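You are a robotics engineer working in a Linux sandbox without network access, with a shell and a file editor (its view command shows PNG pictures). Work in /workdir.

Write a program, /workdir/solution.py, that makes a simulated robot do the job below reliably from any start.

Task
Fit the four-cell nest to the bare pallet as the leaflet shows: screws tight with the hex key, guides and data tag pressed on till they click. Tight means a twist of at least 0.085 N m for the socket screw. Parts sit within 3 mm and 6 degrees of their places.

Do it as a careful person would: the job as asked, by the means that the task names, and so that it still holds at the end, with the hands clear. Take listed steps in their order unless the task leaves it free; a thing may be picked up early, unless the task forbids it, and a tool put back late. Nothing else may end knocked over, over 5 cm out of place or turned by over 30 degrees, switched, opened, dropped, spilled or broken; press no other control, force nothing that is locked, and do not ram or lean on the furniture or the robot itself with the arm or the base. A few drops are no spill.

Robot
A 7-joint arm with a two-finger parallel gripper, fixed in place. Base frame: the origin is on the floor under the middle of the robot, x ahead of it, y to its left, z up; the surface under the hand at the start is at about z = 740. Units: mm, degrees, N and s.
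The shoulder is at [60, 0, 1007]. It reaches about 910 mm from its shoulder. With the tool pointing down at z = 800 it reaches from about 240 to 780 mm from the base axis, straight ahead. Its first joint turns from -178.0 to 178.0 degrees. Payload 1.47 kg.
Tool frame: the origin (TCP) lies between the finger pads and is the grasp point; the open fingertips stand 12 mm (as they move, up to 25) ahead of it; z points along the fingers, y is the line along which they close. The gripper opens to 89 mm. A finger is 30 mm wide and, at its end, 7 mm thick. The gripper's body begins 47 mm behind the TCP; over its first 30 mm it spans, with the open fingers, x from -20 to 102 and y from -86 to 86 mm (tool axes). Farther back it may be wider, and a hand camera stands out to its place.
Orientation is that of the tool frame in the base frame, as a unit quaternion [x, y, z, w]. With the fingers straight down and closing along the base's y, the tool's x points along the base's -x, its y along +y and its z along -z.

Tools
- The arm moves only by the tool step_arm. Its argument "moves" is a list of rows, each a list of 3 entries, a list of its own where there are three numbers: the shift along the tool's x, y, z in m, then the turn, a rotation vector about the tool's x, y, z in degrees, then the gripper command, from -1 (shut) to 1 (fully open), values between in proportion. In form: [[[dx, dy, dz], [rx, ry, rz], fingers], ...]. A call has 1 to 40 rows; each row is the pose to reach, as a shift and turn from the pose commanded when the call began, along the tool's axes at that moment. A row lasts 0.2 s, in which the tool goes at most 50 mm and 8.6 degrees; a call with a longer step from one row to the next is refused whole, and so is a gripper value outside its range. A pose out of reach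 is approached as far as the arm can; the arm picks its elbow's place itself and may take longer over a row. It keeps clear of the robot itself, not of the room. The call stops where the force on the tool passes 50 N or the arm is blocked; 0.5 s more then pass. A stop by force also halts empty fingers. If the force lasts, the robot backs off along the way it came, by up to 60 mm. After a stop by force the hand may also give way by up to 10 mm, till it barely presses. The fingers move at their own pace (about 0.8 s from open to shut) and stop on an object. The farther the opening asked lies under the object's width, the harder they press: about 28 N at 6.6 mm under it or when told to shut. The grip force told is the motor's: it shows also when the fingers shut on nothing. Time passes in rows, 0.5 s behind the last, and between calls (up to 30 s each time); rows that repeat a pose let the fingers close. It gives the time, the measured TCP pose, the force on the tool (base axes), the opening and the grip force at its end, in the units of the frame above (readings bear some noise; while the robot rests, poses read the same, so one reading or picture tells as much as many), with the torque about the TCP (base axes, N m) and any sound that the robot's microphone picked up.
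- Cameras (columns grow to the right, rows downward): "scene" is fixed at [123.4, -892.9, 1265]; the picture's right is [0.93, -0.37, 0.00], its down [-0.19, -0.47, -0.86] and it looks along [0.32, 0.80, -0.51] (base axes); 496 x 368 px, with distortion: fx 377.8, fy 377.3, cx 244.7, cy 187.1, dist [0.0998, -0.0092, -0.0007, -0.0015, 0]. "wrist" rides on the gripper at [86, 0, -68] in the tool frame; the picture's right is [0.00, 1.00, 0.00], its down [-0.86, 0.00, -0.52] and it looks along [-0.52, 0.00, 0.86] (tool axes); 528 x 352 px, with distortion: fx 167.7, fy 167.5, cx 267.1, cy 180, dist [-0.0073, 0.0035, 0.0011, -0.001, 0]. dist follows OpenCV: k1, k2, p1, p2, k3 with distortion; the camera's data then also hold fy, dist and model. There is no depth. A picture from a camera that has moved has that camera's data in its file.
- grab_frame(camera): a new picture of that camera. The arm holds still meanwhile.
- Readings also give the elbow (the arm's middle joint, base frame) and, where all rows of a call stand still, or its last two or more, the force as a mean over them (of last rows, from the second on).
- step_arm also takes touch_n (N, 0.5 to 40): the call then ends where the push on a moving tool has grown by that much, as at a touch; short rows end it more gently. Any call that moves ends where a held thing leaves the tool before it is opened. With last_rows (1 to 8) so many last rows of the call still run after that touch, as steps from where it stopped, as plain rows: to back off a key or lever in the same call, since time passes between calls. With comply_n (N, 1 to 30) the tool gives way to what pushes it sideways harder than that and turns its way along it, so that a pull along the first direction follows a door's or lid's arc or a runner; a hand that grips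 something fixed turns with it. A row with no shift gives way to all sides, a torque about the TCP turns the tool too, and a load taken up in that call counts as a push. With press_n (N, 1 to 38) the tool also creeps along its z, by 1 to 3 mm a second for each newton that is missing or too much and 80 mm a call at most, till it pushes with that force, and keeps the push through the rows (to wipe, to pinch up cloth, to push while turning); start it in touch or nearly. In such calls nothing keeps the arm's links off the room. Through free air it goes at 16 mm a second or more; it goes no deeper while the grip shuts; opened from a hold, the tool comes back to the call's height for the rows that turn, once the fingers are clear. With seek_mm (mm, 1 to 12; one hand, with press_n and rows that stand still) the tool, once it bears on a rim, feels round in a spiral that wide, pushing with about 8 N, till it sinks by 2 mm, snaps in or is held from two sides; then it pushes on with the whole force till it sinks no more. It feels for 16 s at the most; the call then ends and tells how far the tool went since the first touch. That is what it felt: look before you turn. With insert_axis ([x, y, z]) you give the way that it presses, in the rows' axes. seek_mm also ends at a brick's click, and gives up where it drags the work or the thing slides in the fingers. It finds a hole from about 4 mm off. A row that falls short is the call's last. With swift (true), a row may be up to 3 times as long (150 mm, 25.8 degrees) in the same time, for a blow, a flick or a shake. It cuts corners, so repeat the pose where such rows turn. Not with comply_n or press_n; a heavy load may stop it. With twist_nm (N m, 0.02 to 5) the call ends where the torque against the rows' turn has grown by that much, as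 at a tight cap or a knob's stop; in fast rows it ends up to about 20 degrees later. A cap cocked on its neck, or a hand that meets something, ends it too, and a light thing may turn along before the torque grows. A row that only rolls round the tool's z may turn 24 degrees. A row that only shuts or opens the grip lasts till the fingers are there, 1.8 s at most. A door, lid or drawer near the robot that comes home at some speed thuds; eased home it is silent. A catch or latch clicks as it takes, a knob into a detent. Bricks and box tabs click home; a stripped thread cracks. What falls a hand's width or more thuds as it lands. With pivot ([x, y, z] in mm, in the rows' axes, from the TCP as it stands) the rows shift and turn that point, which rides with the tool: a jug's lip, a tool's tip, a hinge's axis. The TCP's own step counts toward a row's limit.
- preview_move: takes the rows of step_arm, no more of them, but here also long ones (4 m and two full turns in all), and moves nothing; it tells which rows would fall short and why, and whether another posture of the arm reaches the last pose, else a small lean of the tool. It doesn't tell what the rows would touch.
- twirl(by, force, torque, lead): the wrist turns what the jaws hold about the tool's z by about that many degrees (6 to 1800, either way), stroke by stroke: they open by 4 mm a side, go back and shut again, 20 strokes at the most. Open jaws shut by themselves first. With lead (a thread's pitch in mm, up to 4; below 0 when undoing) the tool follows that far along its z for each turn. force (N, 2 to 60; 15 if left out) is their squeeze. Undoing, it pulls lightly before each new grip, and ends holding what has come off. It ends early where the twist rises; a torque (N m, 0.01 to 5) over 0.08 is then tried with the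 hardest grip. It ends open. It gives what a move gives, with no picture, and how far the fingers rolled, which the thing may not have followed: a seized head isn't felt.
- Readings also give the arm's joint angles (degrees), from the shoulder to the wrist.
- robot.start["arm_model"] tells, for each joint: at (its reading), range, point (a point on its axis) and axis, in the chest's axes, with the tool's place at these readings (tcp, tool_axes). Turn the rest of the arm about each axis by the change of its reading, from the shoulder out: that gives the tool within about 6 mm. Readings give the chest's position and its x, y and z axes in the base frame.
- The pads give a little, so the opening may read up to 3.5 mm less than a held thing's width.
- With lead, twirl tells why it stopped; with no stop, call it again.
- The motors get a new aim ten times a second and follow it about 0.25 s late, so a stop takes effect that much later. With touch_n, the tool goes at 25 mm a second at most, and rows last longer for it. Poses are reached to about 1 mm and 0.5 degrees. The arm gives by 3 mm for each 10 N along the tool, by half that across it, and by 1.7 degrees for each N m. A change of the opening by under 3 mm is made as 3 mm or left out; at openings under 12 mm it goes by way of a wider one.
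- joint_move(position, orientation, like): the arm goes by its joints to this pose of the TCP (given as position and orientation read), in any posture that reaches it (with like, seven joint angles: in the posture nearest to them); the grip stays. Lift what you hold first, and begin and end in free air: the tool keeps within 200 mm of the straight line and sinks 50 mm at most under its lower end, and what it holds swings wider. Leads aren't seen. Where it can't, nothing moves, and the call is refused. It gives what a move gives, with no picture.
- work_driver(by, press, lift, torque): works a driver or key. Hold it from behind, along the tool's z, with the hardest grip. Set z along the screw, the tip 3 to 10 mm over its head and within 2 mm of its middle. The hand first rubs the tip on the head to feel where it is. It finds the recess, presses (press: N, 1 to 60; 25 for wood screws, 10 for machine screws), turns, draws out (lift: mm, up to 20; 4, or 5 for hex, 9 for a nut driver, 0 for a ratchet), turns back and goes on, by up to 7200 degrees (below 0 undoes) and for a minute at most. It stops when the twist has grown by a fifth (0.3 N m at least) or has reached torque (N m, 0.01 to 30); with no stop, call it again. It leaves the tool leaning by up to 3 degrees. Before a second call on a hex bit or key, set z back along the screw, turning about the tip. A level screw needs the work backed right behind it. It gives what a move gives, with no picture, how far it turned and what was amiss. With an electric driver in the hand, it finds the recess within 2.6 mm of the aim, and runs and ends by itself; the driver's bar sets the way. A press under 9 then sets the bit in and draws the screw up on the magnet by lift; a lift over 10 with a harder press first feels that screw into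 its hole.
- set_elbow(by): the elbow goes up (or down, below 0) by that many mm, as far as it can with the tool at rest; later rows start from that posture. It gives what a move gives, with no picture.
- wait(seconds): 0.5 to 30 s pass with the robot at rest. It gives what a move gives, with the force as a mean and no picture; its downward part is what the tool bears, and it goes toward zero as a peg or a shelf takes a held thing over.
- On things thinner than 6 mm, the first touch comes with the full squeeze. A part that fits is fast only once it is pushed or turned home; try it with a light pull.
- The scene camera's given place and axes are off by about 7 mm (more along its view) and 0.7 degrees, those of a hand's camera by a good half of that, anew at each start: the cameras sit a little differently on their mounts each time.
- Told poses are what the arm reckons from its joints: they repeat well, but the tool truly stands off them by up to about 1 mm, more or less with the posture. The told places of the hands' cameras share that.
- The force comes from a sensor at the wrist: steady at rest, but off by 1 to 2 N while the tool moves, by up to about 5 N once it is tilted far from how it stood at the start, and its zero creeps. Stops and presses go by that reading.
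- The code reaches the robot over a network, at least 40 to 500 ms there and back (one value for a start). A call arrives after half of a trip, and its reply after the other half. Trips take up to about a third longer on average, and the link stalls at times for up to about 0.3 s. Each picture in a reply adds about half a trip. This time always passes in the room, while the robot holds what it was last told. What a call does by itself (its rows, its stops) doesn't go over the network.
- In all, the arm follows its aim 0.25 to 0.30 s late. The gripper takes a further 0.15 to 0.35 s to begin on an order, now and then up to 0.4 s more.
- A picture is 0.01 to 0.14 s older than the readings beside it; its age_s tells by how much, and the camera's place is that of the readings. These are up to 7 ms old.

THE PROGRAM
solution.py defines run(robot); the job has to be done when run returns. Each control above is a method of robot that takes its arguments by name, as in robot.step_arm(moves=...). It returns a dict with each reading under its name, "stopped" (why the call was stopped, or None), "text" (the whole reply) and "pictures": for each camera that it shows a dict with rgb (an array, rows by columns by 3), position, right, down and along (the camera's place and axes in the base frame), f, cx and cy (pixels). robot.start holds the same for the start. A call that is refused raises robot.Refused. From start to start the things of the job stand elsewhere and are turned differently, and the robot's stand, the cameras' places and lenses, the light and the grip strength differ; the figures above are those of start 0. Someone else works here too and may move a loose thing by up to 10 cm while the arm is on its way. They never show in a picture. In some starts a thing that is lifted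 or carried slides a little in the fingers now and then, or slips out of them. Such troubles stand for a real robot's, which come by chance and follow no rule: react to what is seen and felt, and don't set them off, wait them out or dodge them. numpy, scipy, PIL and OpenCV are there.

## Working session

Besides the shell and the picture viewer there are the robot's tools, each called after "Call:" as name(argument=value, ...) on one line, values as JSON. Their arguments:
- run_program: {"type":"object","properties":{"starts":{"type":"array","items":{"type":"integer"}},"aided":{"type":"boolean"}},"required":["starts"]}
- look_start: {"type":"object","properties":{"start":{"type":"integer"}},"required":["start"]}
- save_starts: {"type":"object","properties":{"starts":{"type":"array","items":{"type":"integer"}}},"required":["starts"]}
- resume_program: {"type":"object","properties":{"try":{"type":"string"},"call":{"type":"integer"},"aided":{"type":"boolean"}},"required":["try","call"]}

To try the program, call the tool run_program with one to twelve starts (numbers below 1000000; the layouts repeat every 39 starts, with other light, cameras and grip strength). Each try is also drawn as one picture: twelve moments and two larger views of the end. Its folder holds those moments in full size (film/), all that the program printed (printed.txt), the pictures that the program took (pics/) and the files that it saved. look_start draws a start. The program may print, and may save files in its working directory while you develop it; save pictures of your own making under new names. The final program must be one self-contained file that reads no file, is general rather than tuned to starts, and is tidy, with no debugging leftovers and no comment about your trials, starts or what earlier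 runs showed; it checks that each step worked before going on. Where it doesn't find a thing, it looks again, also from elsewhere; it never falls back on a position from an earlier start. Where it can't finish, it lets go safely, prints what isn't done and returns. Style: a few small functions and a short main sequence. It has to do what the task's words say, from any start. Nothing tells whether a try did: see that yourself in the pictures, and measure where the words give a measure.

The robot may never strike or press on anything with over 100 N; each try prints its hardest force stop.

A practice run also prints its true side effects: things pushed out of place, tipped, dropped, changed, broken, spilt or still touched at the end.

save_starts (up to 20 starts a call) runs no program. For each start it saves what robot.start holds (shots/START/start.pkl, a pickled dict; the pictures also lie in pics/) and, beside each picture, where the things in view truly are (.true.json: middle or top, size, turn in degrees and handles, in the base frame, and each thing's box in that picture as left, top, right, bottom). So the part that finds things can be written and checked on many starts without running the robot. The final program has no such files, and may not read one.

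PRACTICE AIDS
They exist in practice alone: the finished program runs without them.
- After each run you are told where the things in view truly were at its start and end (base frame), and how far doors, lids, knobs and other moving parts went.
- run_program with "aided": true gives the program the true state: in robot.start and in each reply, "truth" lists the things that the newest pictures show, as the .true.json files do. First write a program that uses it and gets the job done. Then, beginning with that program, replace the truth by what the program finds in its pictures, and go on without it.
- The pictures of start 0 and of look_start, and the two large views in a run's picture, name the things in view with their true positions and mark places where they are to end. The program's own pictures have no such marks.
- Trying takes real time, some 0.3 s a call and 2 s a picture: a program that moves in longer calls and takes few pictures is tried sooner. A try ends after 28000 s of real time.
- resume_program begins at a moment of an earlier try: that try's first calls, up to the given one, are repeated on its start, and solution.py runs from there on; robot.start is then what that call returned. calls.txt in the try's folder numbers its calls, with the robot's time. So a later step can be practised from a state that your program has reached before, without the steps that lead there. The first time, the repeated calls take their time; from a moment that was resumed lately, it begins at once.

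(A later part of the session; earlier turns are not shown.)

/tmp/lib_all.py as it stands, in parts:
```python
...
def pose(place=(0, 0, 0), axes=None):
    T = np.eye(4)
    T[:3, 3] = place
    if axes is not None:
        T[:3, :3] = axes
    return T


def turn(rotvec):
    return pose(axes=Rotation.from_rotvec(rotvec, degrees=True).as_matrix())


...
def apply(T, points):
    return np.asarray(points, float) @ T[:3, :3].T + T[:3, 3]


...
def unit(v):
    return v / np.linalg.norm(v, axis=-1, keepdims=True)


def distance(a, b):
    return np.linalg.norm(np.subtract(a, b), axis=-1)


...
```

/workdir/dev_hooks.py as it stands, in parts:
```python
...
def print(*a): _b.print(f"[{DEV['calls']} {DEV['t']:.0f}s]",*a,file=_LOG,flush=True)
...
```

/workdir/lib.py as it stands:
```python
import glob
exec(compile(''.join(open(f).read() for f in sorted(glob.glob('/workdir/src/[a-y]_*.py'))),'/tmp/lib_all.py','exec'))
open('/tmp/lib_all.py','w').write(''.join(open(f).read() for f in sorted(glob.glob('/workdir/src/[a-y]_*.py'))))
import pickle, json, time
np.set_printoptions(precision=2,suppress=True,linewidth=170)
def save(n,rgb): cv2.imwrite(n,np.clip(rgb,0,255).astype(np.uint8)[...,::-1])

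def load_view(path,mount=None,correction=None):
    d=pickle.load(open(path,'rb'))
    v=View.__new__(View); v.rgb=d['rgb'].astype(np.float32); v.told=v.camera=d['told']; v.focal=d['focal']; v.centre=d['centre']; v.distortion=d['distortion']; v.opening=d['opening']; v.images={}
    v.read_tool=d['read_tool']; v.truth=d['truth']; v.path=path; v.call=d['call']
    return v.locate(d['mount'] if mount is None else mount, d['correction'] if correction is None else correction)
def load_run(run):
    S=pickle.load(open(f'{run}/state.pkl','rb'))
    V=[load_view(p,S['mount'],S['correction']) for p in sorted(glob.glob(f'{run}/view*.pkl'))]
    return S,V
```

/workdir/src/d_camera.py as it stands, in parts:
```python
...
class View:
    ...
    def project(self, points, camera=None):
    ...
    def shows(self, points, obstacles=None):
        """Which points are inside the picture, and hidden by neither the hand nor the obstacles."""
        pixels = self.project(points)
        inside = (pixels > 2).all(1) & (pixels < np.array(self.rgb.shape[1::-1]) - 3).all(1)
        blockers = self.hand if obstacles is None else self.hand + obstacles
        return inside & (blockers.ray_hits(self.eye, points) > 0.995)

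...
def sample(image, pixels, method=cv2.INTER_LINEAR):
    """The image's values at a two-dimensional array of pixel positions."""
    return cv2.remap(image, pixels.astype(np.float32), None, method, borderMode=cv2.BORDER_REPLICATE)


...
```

Call:
run_program(starts=[0,1,2,3,4,5,6,7], aided=true)

```text
start 0: the program ran to its end; ended at 50 s after 31 calls; force stops 0; side effects: none; picture: runs/009_start0/film.png
truly, at the start (base frame, mm): nest rail middle [519.0, 174.0, 751.0], turned 4.0 degrees; stop post middle [311.0, -234.0, 756.0], turned 119.0 degrees; stop post middle [311.0, -291.0, 756.0], turned -89.0 degrees; nest rail middle [511.0, 317.0, 751.0], turned -4.0 degrees; stop post middle [657.0, -139.0, 756.0], turned 44.0 degrees; stop post middle [457.0, -456.0, 760.0], turned -85.0 degrees; coding peg middle [340.0, -381.0, 759.0], turned -109.0 degrees; side guide middle [317.0, 158.0, 749.0], turned -61.0 degrees; socket screw middle [729.0, -316.0, 744.0], turned 1.0 degrees; socket screw middle [492.0, -517.0, 748.0], turned -168.0 degrees; side guide middle [310.0, -96.0, 749.0], turned 179.0 degrees; socket screw middle [314.0, -510.0, 744.0], turned -126.0 degrees; socket screw middle [312.0, -329.0, 744.0], turned 171.0 degrees; data tag middle [321.0, 8.0, 748.0], turned 53.0 degrees; bare pallet middle [492.0, -95.0, 761.0], turned -90.0 degrees; leaflet middle [797.0, -40.0, 873.0], turned -93.0 degrees
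truly, at the end (base frame, mm): nest rail middle [519.0, 174.0, 751.0], turned 4.0 degrees; stop post middle [311.0, -234.0, 756.0], turned 119.0 degrees; stop post middle [311.0, -291.0, 756.0], turned -89.0 degrees; nest rail middle [511.0, 317.0, 751.0], turned -4.0 degrees; stop post middle [657.0, -139.0, 756.0], turned 44.0 degrees; stop post middle [457.0, -456.0, 760.0], turned -85.0 degrees; coding peg middle [340.0, -381.0, 759.0], turned -109.0 degrees; side guide middle [317.0, 158.0, 749.0], turned -61.0 degrees; socket screw middle [729.0, -316.0, 744.0], turned 1.0 degrees; socket screw middle [492.0, -517.0, 748.0], turned -168.0 degrees; side guide middle [310.0, -96.0, 749.0], turned 179.0 degrees; socket screw middle [314.0, -510.0, 744.0], turned -126.0 degrees; socket screw middle [312.0, -329.0, 744.0], turned 171.0 degrees; data tag middle [321.0, 8.0, 748.0], turned 53.0 degrees; bare pallet middle [492.0, -95.0, 761.0], turned -90.0 degrees

start 1: the program ran to its end; ended at 53 s after 33 calls; force stops 0; side effects: none; picture: runs/009_start1/film.png
truly, at the start (base frame, mm): nest rail middle [642.0, 224.0, 751.0], turned -1.0 degrees; stop post middle [671.0, -503.0, 756.0], turned -169.0 degrees; stop post middle [486.0, -459.0, 760.0], turned -46.0 degrees; nest rail middle [584.0, 364.0, 751.0], turned -145.0 degrees; stop post middle [353.0, -328.0, 756.0], turned 156.0 degrees; stop post middle [418.0, -393.0, 756.0], turned 53.0 degrees; coding peg middle [654.0, -338.0, 759.0], turned -78.0 degrees; side guide middle [343.0, -401.0, 749.0], turned 137.0 degrees; socket screw middle [733.0, -418.0, 744.0], turned -86.0 degrees; socket screw middle [317.0, -219.0, 744.0], turned 144.0 degrees; side guide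 middle [358.0, -262.0, 749.0], turned 77.0 degrees; socket screw middle [429.0, -489.0, 744.0], turned -93.0 degrees; socket screw middle [587.0, -477.0, 746.0], turned -39.0 degrees; data tag middle [343.0, -154.0, 748.0], turned -37.0 degrees; bare pallet middle [542.0, -45.0, 761.0], turned -90.0 degrees
truly, at the end (base frame, mm): nest rail middle [642.0, 224.0, 751.0], turned -1.0 degrees; stop post middle [671.0, -503.0, 756.0], turned -169.0 degrees; stop post middle [486.0, -459.0, 760.0], turned -46.0 degrees; nest rail middle [584.0, 364.0, 751.0], turned -145.0 degrees; stop post middle [353.0, -328.0, 756.0], turned 156.0 degrees; stop post middle [418.0, -393.0, 756.0], turned 53.0 degrees; coding peg middle [654.0, -338.0, 759.0], turned -78.0 degrees; side guide middle [343.0, -401.0, 749.0], turned 137.0 degrees; socket screw middle [733.0, -418.0, 744.0], turned -86.0 degrees; socket screw middle [317.0, -219.0, 744.0], turned 144.0 degrees; side guide middle [358.0, -262.0, 749.0], turned 77.0 degrees; socket screw middle [429.0, -489.0, 744.0], turned -93.0 degrees; socket screw middle [587.0, -477.0, 746.0], turned -39.0 degrees; data tag middle [343.0, -154.0, 748.0], turned -37.0 degrees; bare pallet middle [542.0, -45.0, 761.0], turned -90.0 degrees

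start 2: the program ran to its end; ended at 56 s after 31 calls; force stops 0; side effects: none; picture: runs/009_start2/film.png
truly, at the start (base frame, mm): nest rail middle [583.0, 312.0, 751.0], turned 0.0 degrees; stop post middle [515.0, -485.0, 756.0], turned -8.0 degrees; stop post middle [681.0, -325.0, 756.0], turned 43.0 degrees; nest rail middle [611.0, 403.0, 751.0], turned -165.0 degrees; stop post middle [348.0, -250.0, 756.0], turned -64.0 degrees; stop post middle [299.0, -220.0, 756.0], turned 30.0 degrees; coding peg middle [263.0, -151.0, 759.0], turned 161.0 degrees; side guide middle [329.0, 324.0, 749.0], turned -152.0 degrees; socket screw middle [637.0, -336.0, 744.0], turned 0.0 degrees; socket screw middle [533.0, -454.0, 744.0], turned -80.0 degrees; side guide middle [289.0, -58.0, 749.0], turned -81.0 degrees; socket screw middle [577.0, -248.0, 744.0], turned -95.0 degrees; socket screw middle [581.0, -357.0, 746.0], turned -29.0 degrees; data tag middle [324.0, 123.0, 748.0], turned 114.0 degrees; hex key middle [522.0, -385.0, 796.0], turned 0.0 degrees; bare pallet middle [492.0, 5.0, 761.0], turned -90.0 degrees
truly, at the end (base frame, mm): nest rail middle [583.0, 312.0, 751.0], turned 0.0 degrees; stop post middle [515.0, -485.0, 756.0], turned -8.0 degrees; stop post middle [681.0, -325.0, 756.0], turned 43.0 degrees; nest rail middle [611.0, 403.0, 751.0], turned -165.0 degrees; stop post middle [348.0, -250.0, 756.0], turned -64.0 degrees; stop post middle [299.0, -220.0, 756.0], turned 30.0 degrees; coding peg middle [263.0, -151.0, 759.0], turned 161.0 degrees; side guide middle [329.0, 324.0, 749.0], turned -152.0 degrees; socket screw middle [637.0, -336.0, 744.0], turned 0.0 degrees; socket screw middle [533.0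, -454.0, 744.0], turned -80.0 degrees; side guide middle [289.0, -58.0, 749.0], turned -81.0 degrees; socket screw middle [577.0, -248.0, 744.0], turned -95.0 degrees; socket screw middle [581.0, -357.0, 746.0], turned -29.0 degrees; data tag middle [324.0, 123.0, 748.0], turned 114.0 degrees; bare pallet middle [492.0, 5.0, 761.0], turned -90.0 degrees

start 3: the program ran to its end; ended at 51 s after 31 calls; force stops 0; side effects: none; picture: runs/009_start3/film.png
truly, at the start (base frame, mm): nest rail middle [460.0, 291.0, 751.0], turned 3.0 degrees; stop post middle [299.0, -349.0, 756.0], turned -141.0 degrees; stop post middle [643.0, -241.0, 756.0], turned 94.0 degrees; nest rail middle [530.0, 350.0, 751.0], turned 0.0 degrees; stop post middle [464.0, -245.0, 756.0], turned 123.0 degrees; stop post middle [635.0, -295.0, 756.0], turned 15.0 degrees; coding peg middle [314.0, -159.0, 759.0], turned 134.0 degrees; side guide middle [316.0, 210.0, 749.0], turned 52.0 degrees; socket screw middle [298.0, -214.0, 744.0], turned -103.0 degrees; socket screw middle [582.0, -331.0, 746.0], turned 45.0 degrees; side guide middle [314.0, 45.0, 749.0], turned 99.0 degrees; socket screw middle [380.0, -301.0, 746.0], turned -171.0 degrees; socket screw middle [589.0, -457.0, 744.0], turned -59.0 degrees; data tag middle [287.0, 121.0, 748.0], turned -127.0 degrees; bare pallet middle [492.0, 5.0, 761.0], turned -90.0 degrees; leaflet middle [777.0, -54.0, 873.0], turned -93.0 degrees
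truly, at the end (base frame, mm): nest rail middle [460.0, 291.0, 751.0], turned 3.0 degrees; stop post middle [299.0, -349.0, 756.0], turned -141.0 degrees; stop post middle [643.0, -241.0, 756.0], turned 94.0 degrees; nest rail middle [530.0, 350.0, 751.0], turned 0.0 degrees; stop post middle [464.0, -245.0, 756.0], turned 123.0 degrees; stop post middle [635.0, -295.0, 756.0], turned 15.0 degrees; coding peg middle [314.0, -159.0, 759.0], turned 134.0 degrees; side guide middle [316.0, 210.0, 749.0], turned 52.0 degrees; socket screw middle [298.0, -214.0, 744.0], turned -103.0 degrees; socket screw middle [582.0, -331.0, 746.0], turned 45.0 degrees; side guide middle [314.0, 45.0, 749.0], turned 99.0 degrees; socket screw middle [380.0, -301.0, 746.0], turned -171.0 degrees; data tag middle [287.0, 121.0, 748.0], turned -127.0 degrees; bare pallet middle [492.0, 5.0, 761.0], turned -90.0 degrees

start 4: the program ran to its end; ended at 52 s after 35 calls; force stops 0; side effects: none; picture: runs/009_start4/film.png
truly, at the start (base frame, mm): nest rail middle [106.0, 660.0, 751.0], turned 46.0 degrees; stop post middle [396.0, 172.0, 756.0], turned 43.0 degrees; stop post middle [389.0, 212.0, 756.0], turned -145.0 degrees; nest rail middle [37.0, 747.0, 751.0], turned 27.0 degrees; stop post middle [432.0, 114.0, 756.0], turned -80.0 degrees; stop post middle [470.0, 87.0, 756.0], turned 43.0 degrees; coding peg middle [711.0, 198.0, 759.0], turned 126.0 degrees; side guide middle [142.0, 460.0, 749.0], turned 0.0 degrees; socket screw middle [455.0, 140.0, 744.0], turned -138.0 degrees; socket screw middle [459.0, 240.0, 746.0], turned 59.0 degrees; side guide middle [299.0, 273.0, 749.0], turned 71.0 degrees; socket screw middle [551.0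, 192.0, 748.0], turned 43.0 degrees; socket screw middle [754.0, 379.0, 744.0], turned -67.0 degrees; data tag middle [52.0, 501.0, 748.0], turned 146.0 degrees; bare pallet middle [344.0, 493.0, 761.0], turned -45.0 degrees
truly, at the end (base frame, mm): nest rail middle [106.0, 660.0, 751.0], turned 46.0 degrees; stop post middle [396.0, 172.0, 756.0], turned 43.0 degrees; stop post middle [389.0, 212.0, 756.0], turned -145.0 degrees; nest rail middle [37.0, 747.0, 751.0], turned 27.0 degrees; stop post middle [432.0, 114.0, 756.0], turned -80.0 degrees; stop post middle [470.0, 87.0, 756.0], turned 43.0 degrees; coding peg middle [711.0, 198.0, 759.0], turned 126.0 degrees; side guide middle [142.0, 460.0, 749.0], turned 0.0 degrees; socket screw middle [455.0, 140.0, 744.0], turned -138.0 degrees; socket screw middle [459.0, 240.0, 746.0], turned 59.0 degrees; side guide middle [299.0, 273.0, 749.0], turned 71.0 degrees; socket screw middle [551.0, 192.0, 748.0], turned 43.0 degrees; socket screw middle [754.0, 379.0, 744.0], turned -67.0 degrees; data tag middle [52.0, 501.0, 748.0], turned 146.0 degrees; bare pallet middle [344.0, 493.0, 761.0], turned -45.0 degrees

start 5: the program ran to its end; ended at 58 s after 30 calls; force stops 0; side effects: none; picture: runs/009_start5/film.png
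truly, at the start (base frame, mm): nest rail middle [509.0, 320.0, 751.0], turned -4.0 degrees; stop post middle [603.0, -209.0, 756.0], turned -103.0 degrees; stop post middle [272.0, -198.0, 756.0], turned 6.0 degrees; nest rail middle [474.0, 432.0, 751.0], turned 28.0 degrees; stop post middle [336.0, -247.0, 760.0], turned 165.0 degrees; stop post middle [283.0, -137.0, 756.0], turned 175.0 degrees; coding peg middle [247.0, 60.0, 759.0], turned -5.0 degrees; side guide middle [269.0, 266.0, 749.0], turned 119.0 degrees; socket screw middle [282.0, -235.0, 744.0], turned 123.0 degrees; socket screw middle [534.0, -246.0, 746.0], turned 102.0 degrees; side guide middle [228.0, -16.0, 749.0], turned -118.0 degrees; socket screw middle [466.0, -383.0, 746.0], turned -36.0 degrees; socket screw middle [670.0, -226.0, 744.0], turned -8.0 degrees; data tag middle [201.0, -97.0, 748.0], turned 53.0 degrees; bare pallet middle [442.0, 55.0, 761.0], turned -90.0 degrees; leaflet middle [733.0, 24.0, 873.0], turned -91.0 degrees
truly, at the end (base frame, mm): nest rail middle [509.0, 320.0, 751.0], turned -4.0 degrees; stop post middle [603.0, -209.0, 756.0], turned -103.0 degrees; stop post middle [272.0, -198.0, 756.0], turned 6.0 degrees; nest rail middle [474.0, 432.0, 751.0], turned 28.0 degrees; stop post middle [336.0, -247.0, 760.0], turned 165.0 degrees; stop post middle [283.0, -137.0, 756.0], turned 175.0 degrees; coding peg middle [247.0, 60.0, 759.0], turned -5.0 degrees; side guide middle [269.0, 266.0, 749.0], turned 119.0 degrees; side guide middle [228.0, -16.0, 749.0], turned -118.0 degrees; data tag middle [201.0, -97.0, 748.0], turned 53.0 degrees; bare pallet middle [442.0, 55.0, 761.0], turned -90.0 degrees

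start 6: the program ran to its end; ended at 54 s after 31 calls; force stops 0; side effects: none; picture: runs/009_start6/film.png
truly, at the start (base frame, mm): nest rail middle [142.0, 550.0, 751.0], turned 43.0 degrees; stop post middle [447.0, 68.0, 756.0], turned 150.0 degrees; stop post middle [490.0, 53.0, 756.0], turned -170.0 degrees; nest rail middle [148.0, 712.0, 751.0], turned -113.0 degrees; stop post middle [546.0, 458.0, 756.0], turned -28.0 degrees; stop post middle [717.0, 53.0, 756.0], turned -167.0 degrees; coding peg middle [506.0, -30.0, 759.0], turned 175.0 degrees; side guide middle [202.0, 318.0, 749.0], turned -45.0 degrees; socket screw middle [384.0, 105.0, 744.0], turned -132.0 degrees; side guide middle [347.0, 176.0, 749.0], turned 122.0 degrees; socket screw middle [468.0, -2.0, 744.0], turned -144.0 degrees; socket screw middle [601.0, 17.0, 748.0], turned 132.0 degrees; data tag middle [105.0, 398.0, 748.0], turned -28.0 degrees; bare pallet middle [380.0, 387.0, 761.0], turned -45.0 degrees
truly, at the end (base frame, mm): nest rail middle [142.0, 550.0, 751.0], turned 43.0 degrees; stop post middle [447.0, 68.0, 756.0], turned 150.0 degrees; stop post middle [490.0, 53.0, 756.0], turned -170.0 degrees; nest rail middle [148.0, 712.0, 751.0], turned -113.0 degrees; stop post middle [546.0, 458.0, 756.0], turned -28.0 degrees; stop post middle [717.0, 53.0, 756.0], turned -167.0 degrees; coding peg middle [506.0, -30.0, 759.0], turned 175.0 degrees; side guide middle [202.0, 318.0, 749.0], turned -45.0 degrees; socket screw middle [384.0, 105.0, 744.0], turned -132.0 degrees; side guide middle [347.0, 176.0, 749.0], turned 122.0 degrees; socket screw middle [468.0, -2.0, 744.0], turned -144.0 degrees; socket screw middle [601.0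, 17.0, 748.0], turned 132.0 degrees; data tag middle [105.0, 398.0, 748.0], turned -28.0 degrees; bare pallet middle [380.0, 387.0, 761.0], turned -45.0 degrees

start 7: the program ran to its end; ended at 59 s after 31 calls; force stops 0; side effects: none; picture: runs/009_start7/film.png
truly, at the start (base frame, mm): nest rail middle [213.0, 598.0, 751.0], turned 47.0 degrees; stop post middle [499.0, 2.0, 756.0], turned 180.0 degrees; stop post middle [495.0, 485.0, 756.0], turned -65.0 degrees; nest rail middle [87.0, 605.0, 751.0], turned -153.0 degrees; stop post middle [741.0, 247.0, 756.0], turned 116.0 degrees; stop post middle [380.0, 146.0, 756.0], turned -143.0 degrees; coding peg middle [518.0, -36.0, 759.0], turned -54.0 degrees; side guide middle [301.0, 234.0, 749.0], turned 133.0 degrees; socket screw middle [492.0, 58.0, 744.0], turned 171.0 degrees; side guide middle [406.0, 81.0, 749.0], turned 149.0 degrees; socket screw middle [349.0, 188.0, 744.0], turned -43.0 degrees; data tag middle [218.0, 319.0, 748.0], turned 78.0 degrees; bare pallet middle [380.0, 387.0, 761.0], turned -45.0 degrees
truly, at the end (base frame, mm): nest rail middle [213.0, 598.0, 751.0], turned 47.0 degrees; stop post middle [499.0, 2.0, 756.0], turned 180.0 degrees; stop post middle [495.0, 485.0, 756.0], turned -65.0 degrees; nest rail middle [87.0, 605.0, 751.0], turned -153.0 degrees; stop post middle [741.0, 247.0, 756.0], turned 116.0 degrees; stop post middle [380.0, 146.0, 756.0], turned -143.0 degrees; coding peg middle [518.0, -36.0, 759.0], turned -54.0 degrees; side guide middle [301.0, 234.0, 749.0], turned 133.0 degrees; socket screw middle [492.0, 58.0, 744.0], turned 171.0 degrees; side guide middle [406.0, 81.0, 749.0], turned 149.0 degrees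; socket screw middle [349.0, 188.0, 744.0], turned -43.0 degrees; data tag middle [218.0, 319.0, 748.0], turned 78.0 degrees; bare pallet middle [380.0, 387.0, 761.0], turned -45.0 degrees
```

```bash
cd /workdir; for i in 0 1 2 3 4 5 6 7; do grep -v "step_arm\|rack \[" runs/009_start$i/log.txt | cut -c1-170;  tail -1 runs/009_start$i/log.txt | cut -c1-200; done; cat > vw.py <<'EOF'
import sys
from lib import *
def sheet(ims,cols,name='v/a.png',scale=1):
    ims=[np.asarray(i,np.float32) for i in ims]
    while len(ims)%cols: ims.append(ims[0]*0)
    M=np.vstack([np.hstack(ims[i:i+cols]) for i in range(0,len(ims),cols)])
    if scale!=1: M=cv2.resize(M,None,fx=scale,fy=scale,interpolation=cv2.INTER_CUBIC if scale>1 else cv2.INTER_AREA)
    save(name,M)
if __name__=='__main__':
    P=sorted(glob.glob(sys.argv[1]+'/view*.pkl'))
    idx=eval(sys.argv[2]) if len(sys.argv)>2 else range(len(P))
    ims=[]
    for i in idx:
        im=load_view(P[i]).rgb.copy(); cv2.putText(im,str(i%len(P)),(4,16),0,0.55,(255,0,0),2); ims.append(im)
    sheet(ims,int(sys.argv[3]) if len(sys.argv)>3 else 3,scale=float(sys.argv[4]) if len(sys.argv)>4 else 1)
EOF
python3 vw.py runs/009_start1 "range(-9,0)"
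```

```text
[1 0s] pallet [490.11 -91.72 770.  ] -90.13666983897963
[10 14s] cal [491.51 -94.76 770.73] -89.89925979295366 [ 2.87 -1.52  1.39] [-0.34 -0.78 -0.54]
[15 24s] felt 770.2413601349979
[31 50s] cal [491.63 -94.83 770.24] -89.95923972734212 [ 2.81 -1.63  1.61] [-0.32 -0.74 -0.47] [ 86.55   0.15 -68.61] rack [390.05  30.   -30.  ]
[3 2s] pallet [538.4  -38.86 770.  ] -90.06774164671754
[12 19s] cal [541.66 -45.37 770.27] -90.4690145264322 [-1.5   4.19 -2.72] [-0.32  0.17  0.34]
[17 29s] felt 769.8413601349979
[33 53s] cal [540.73 -45.19 769.84] -90.06718459279831 [-1.54  3.99 -2.57] [-0.34  0.24 -0.06] [ 86.72   0.24 -68.65] rack [389.64  30.06 -30.  ]
[1 0s] pallet [490.75   5.13 770.  ] -89.92077872812479
[10 16s] cal [491.92   5.25 770.43] -89.4504652272204 [-2.74  1.12  0.61] [-0.16  0.34 -0.58]
[15 27s] felt 770.6413601349979
[31 56s] cal [493.28   5.18 770.64] -90.00514636931742 [-2.13  1.44 -0.09] [-0.15  0.14 -0.09] [ 86.33   0.27 -68.54] rack [390.67  30.01 -30.  ]
[1 0s] pallet [497.62   3.64 770.  ] -89.98771946920134
[10 16s] cal [491.22   4.4  770.01] -89.5794252469385 [ 0.15 -1.59 -8.74] [ 0.2   0.45 -0.31]
[15 26s] felt 769.9413601349978
[31 51s] cal [492.27   4.49 769.94] -90.02881679572033 [ 0.99 -1.55 -8.78] [0.16 0.2  0.06] [ 86.79  -0.01 -68.72] rack [390.21  30.21 -30.  ]
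[5 6s] pallet [347.88 486.67 770.  ] -45.12968704383201
[14 22s] cal [345.13 492.24 771.07] -45.15312592905689 [ 3.34 -5.97 -0.95] [-0.3   0.19 -0.  ]
[19 31s] felt 770.0413601349978
[35 52s] cal [344.78 492.09 770.04] -44.997030151355915 [ 2.54 -6.07 -0.03] [-0.2   0.41 -0.1 ] [ 86.59   0.11 -68.8 ] rack [390.    29.95 -30.  ]
[1 0s] pallet [444.47  57.47 770.  ] -90.26125710410602
[9 18s] cal [443.03  55.01 761.99] -90.25895273413882 [-1.28 -3.92  4.01] [0.4  0.09 0.09]
[14 28s] felt None
[30 57s] cal [442.49  55.16 768.1 ] -90.02312598424709 [-1.64 -1.33 -1.37] [ 0.22  0.2  -0.15] [ 86.71   0.06 -68.87] rack [390.12  30.1  -30.  ]
[1 0s] pallet [373.36 388.39 770.  ] -44.922550278528256
[10 18s] cal [379.31 386.76 770.99] -44.86071017309866 [-4.53  5.87  8.83] [-0.1   0.38 -0.  ]
[15 28s] felt 770.2413601349979
[31 53s] cal [379.59 386.9  770.24] -44.98457854649845 [-4.25  5.47  9.51] [-0.11  0.29  0.11] [ 87.55   0.11 -67.94] rack [389.97  30.07 -30.  ]
[1 0s] pallet [376.57 385.33 770.  ] -44.927816861960736
[10 18s] cal [379.06 385.68 770.76] -44.64924135795573 [-3.71 -1.48 -7.57] [-0.38  0.49 -0.22]
[15 29s] felt 769.6413601349979
[31 59s] cal [379.64 386.2  769.65] -44.97167247717655 [-3.08 -1.81 -6.62] [-0.33  0.31  0.05] [ 86.58   0.14 -68.97] rack [389.85  30.15 -30.  ]
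```

View /workdir/v/a.png

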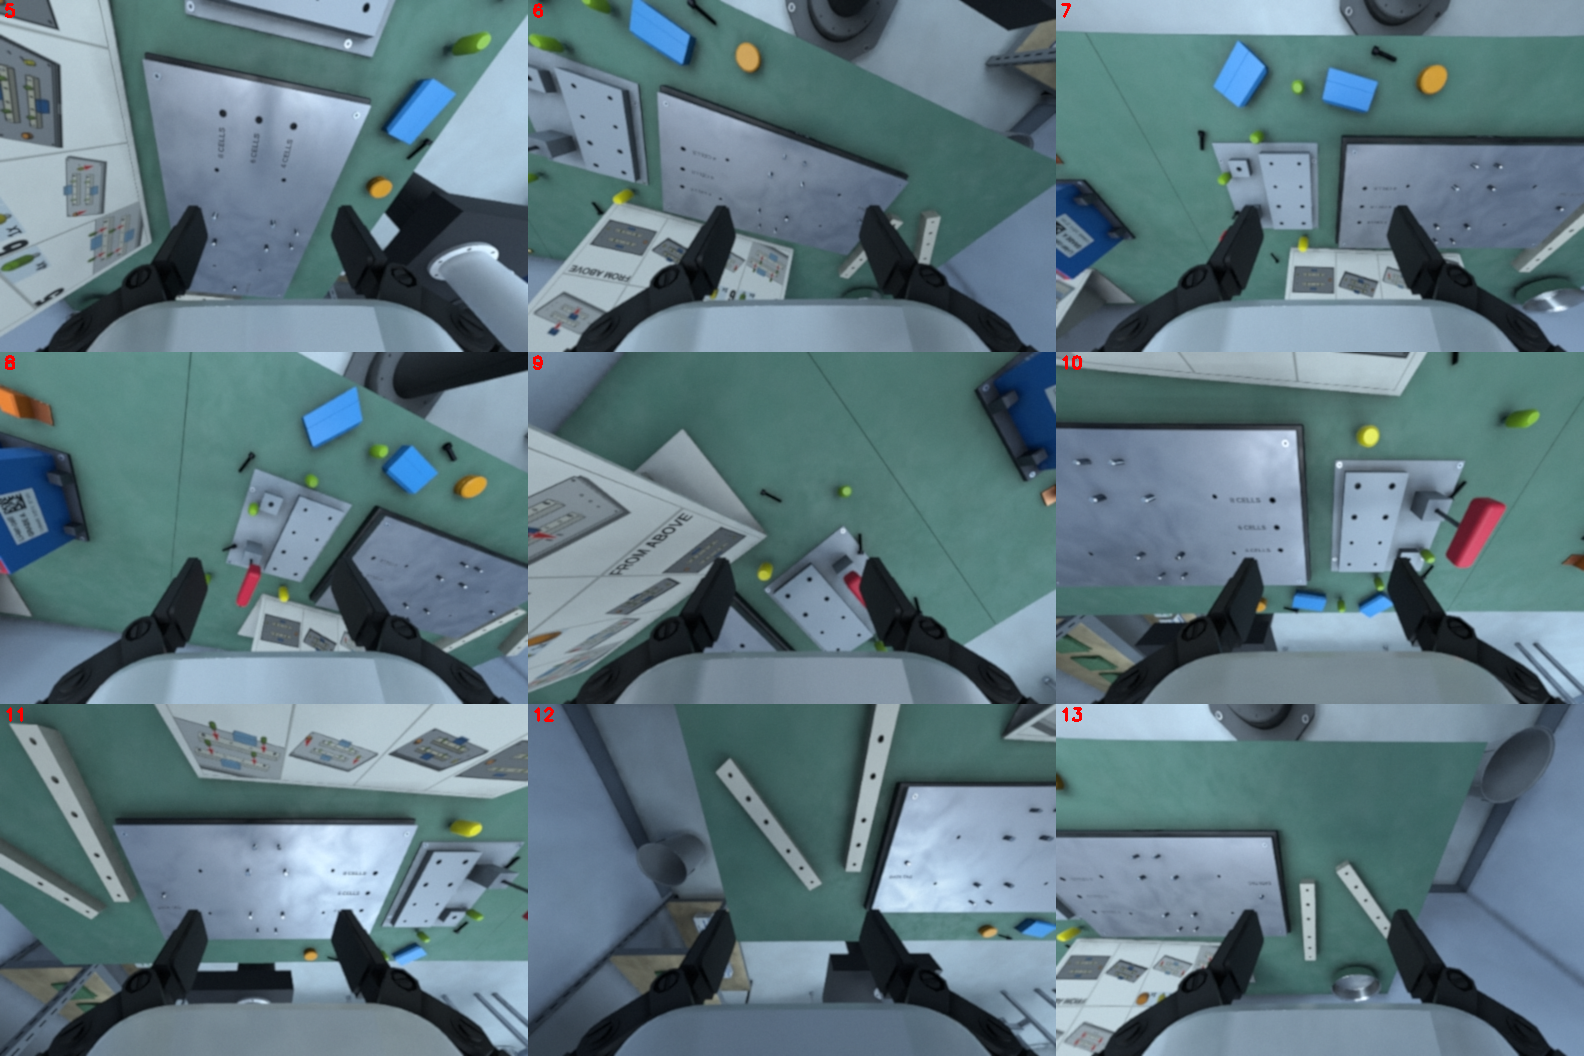

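```bash
cd /workdir; cat > t1.py <<'EOF'
from vw import *
ims=[]
for run,idx in (('runs/009_start1',(9,10,11)),('runs/009_start0',(-5,-4,-3))):
    S,V=load_run(run)
    t=[t for t in S['truth'] if t['name']=='leaflet'][0]; print(t)
    L=pose((*t['centre'][:2],740))@turn(Z*t['yaw'])
    pts=np.array([(x,y,z) for x in(-210,210) for y,z in((-96.5,0),(37,265),(96.5,0))])
    for i in idx:
        v=V[i]; im=cv2.resize(v.rgb,None,fx=1,fy=1).copy()
        for a,b in((0,1),(1,2),(2,0),(3,4),(4,5),(5,3),(0,3),(1,4)):
            P=apply(L,np.linspace(pts[a],pts[b],25)); px=v.project(P)
            for p in px:
                if 0<p[0]<527 and 0<p[1]<351: im[int(p[1]+.5),int(p[0]+.5)]=(255,0,0)
        ims.append(im)
sheet(ims,3)
EOF
python3 t1.py
```

```text
{'name': 'leaflet', 'centre': [800.0, -168.0, 873.0], 'size': [420.0, 193.0, 265.0], 'yaw': -93.0, 'tilt': 0, 'foot_top_z': [740.0, 1005.0]}
{'name': 'leaflet', 'centre': [797.0, -40.0, 873.0], 'size': [420.0, 193.0, 265.0], 'yaw': -93.0, 'tilt': 0, 'foot_top_z': [740.0, 1005.0]}
```

View /workdir/v/a.png

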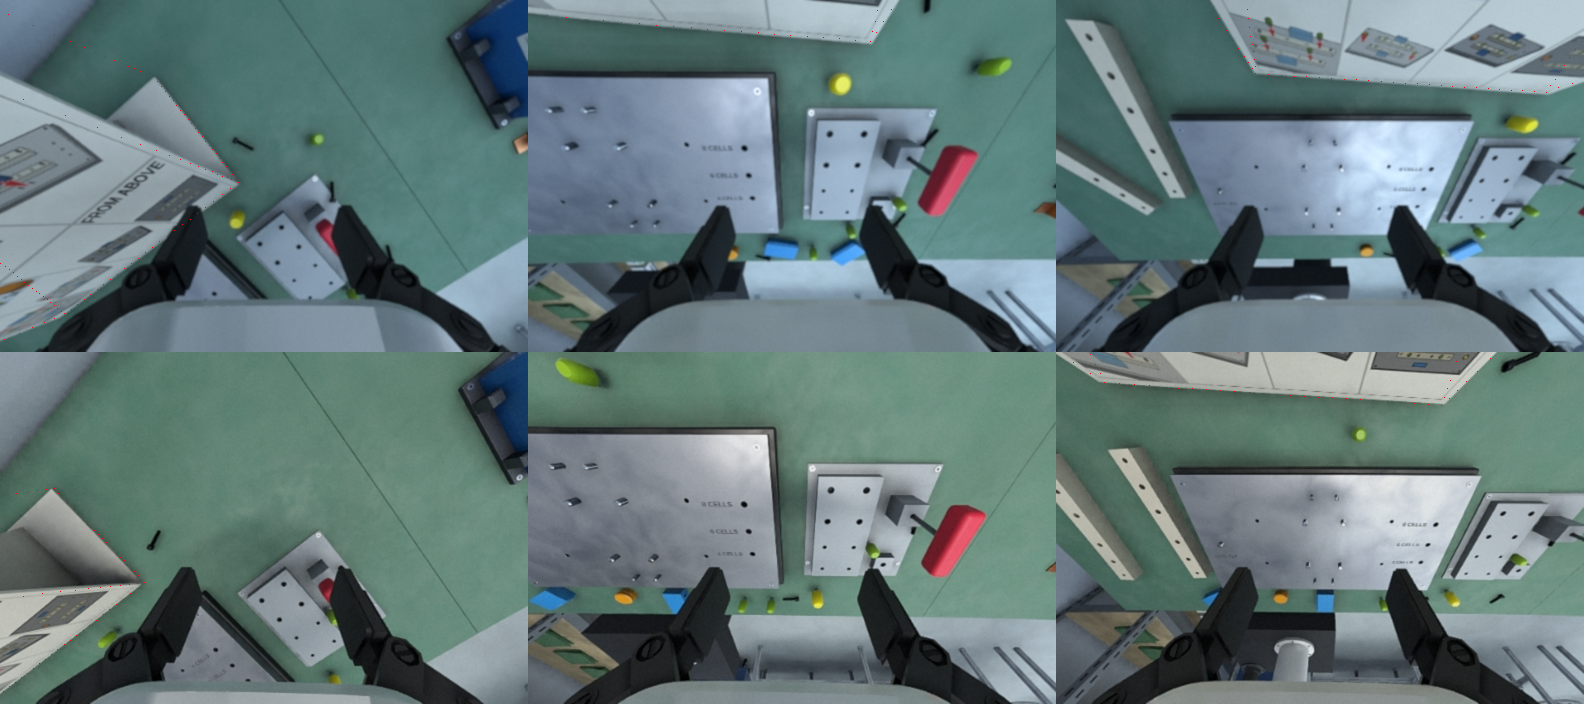

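```bash
cd /workdir; cat > t1.py <<'EOF'
from vw import *
ims=[]
def crop(v,p,half=26,n=200):
    # virtual camera pointing at p, up = world z
    d=unit(p-v.eye); r=unit(np.cross(d,Z)); dn=np.cross(d,r)
    t=np.linspace(-half,half,n); G=p+t[None,:,None]*r+t[:,None,None]*dn
    return sample(v.rgb,v.project(G),cv2.INTER_CUBIC)
if __name__=='__main__':
  for name in('stop post','coding peg','data tag','socket screw'):
    C=[]
    for run in sorted(glob.glob('runs/009*'))+['runs/008_start9']:
        S,V=load_run(run)
        for t in S['truth']:
            if t['name']!=name: continue
            p=np.array(t['centre'],float)
            for v in V:
                if v.shows(p[None])[0]:
                    d=unit(p-v.eye); px=v.project(p); sc=distance(v.project(p+Z),px)
                    if name=='socket screw': sc=300/distance(p,v.eye)
                    if (px>25).all() and px[0]<500: C.append((sc*(1.6 if t['tilt']>50 and name!='socket screw' else 1),v,p))
    C.sort(key=lambda c:-c[0])
    ims+=[crop(v,p) for _,v,p in C[:7]]
  sheet(ims,7)
EOF
python3 t1.py; cp t1.py crop.py
```

```text
(no output)
```

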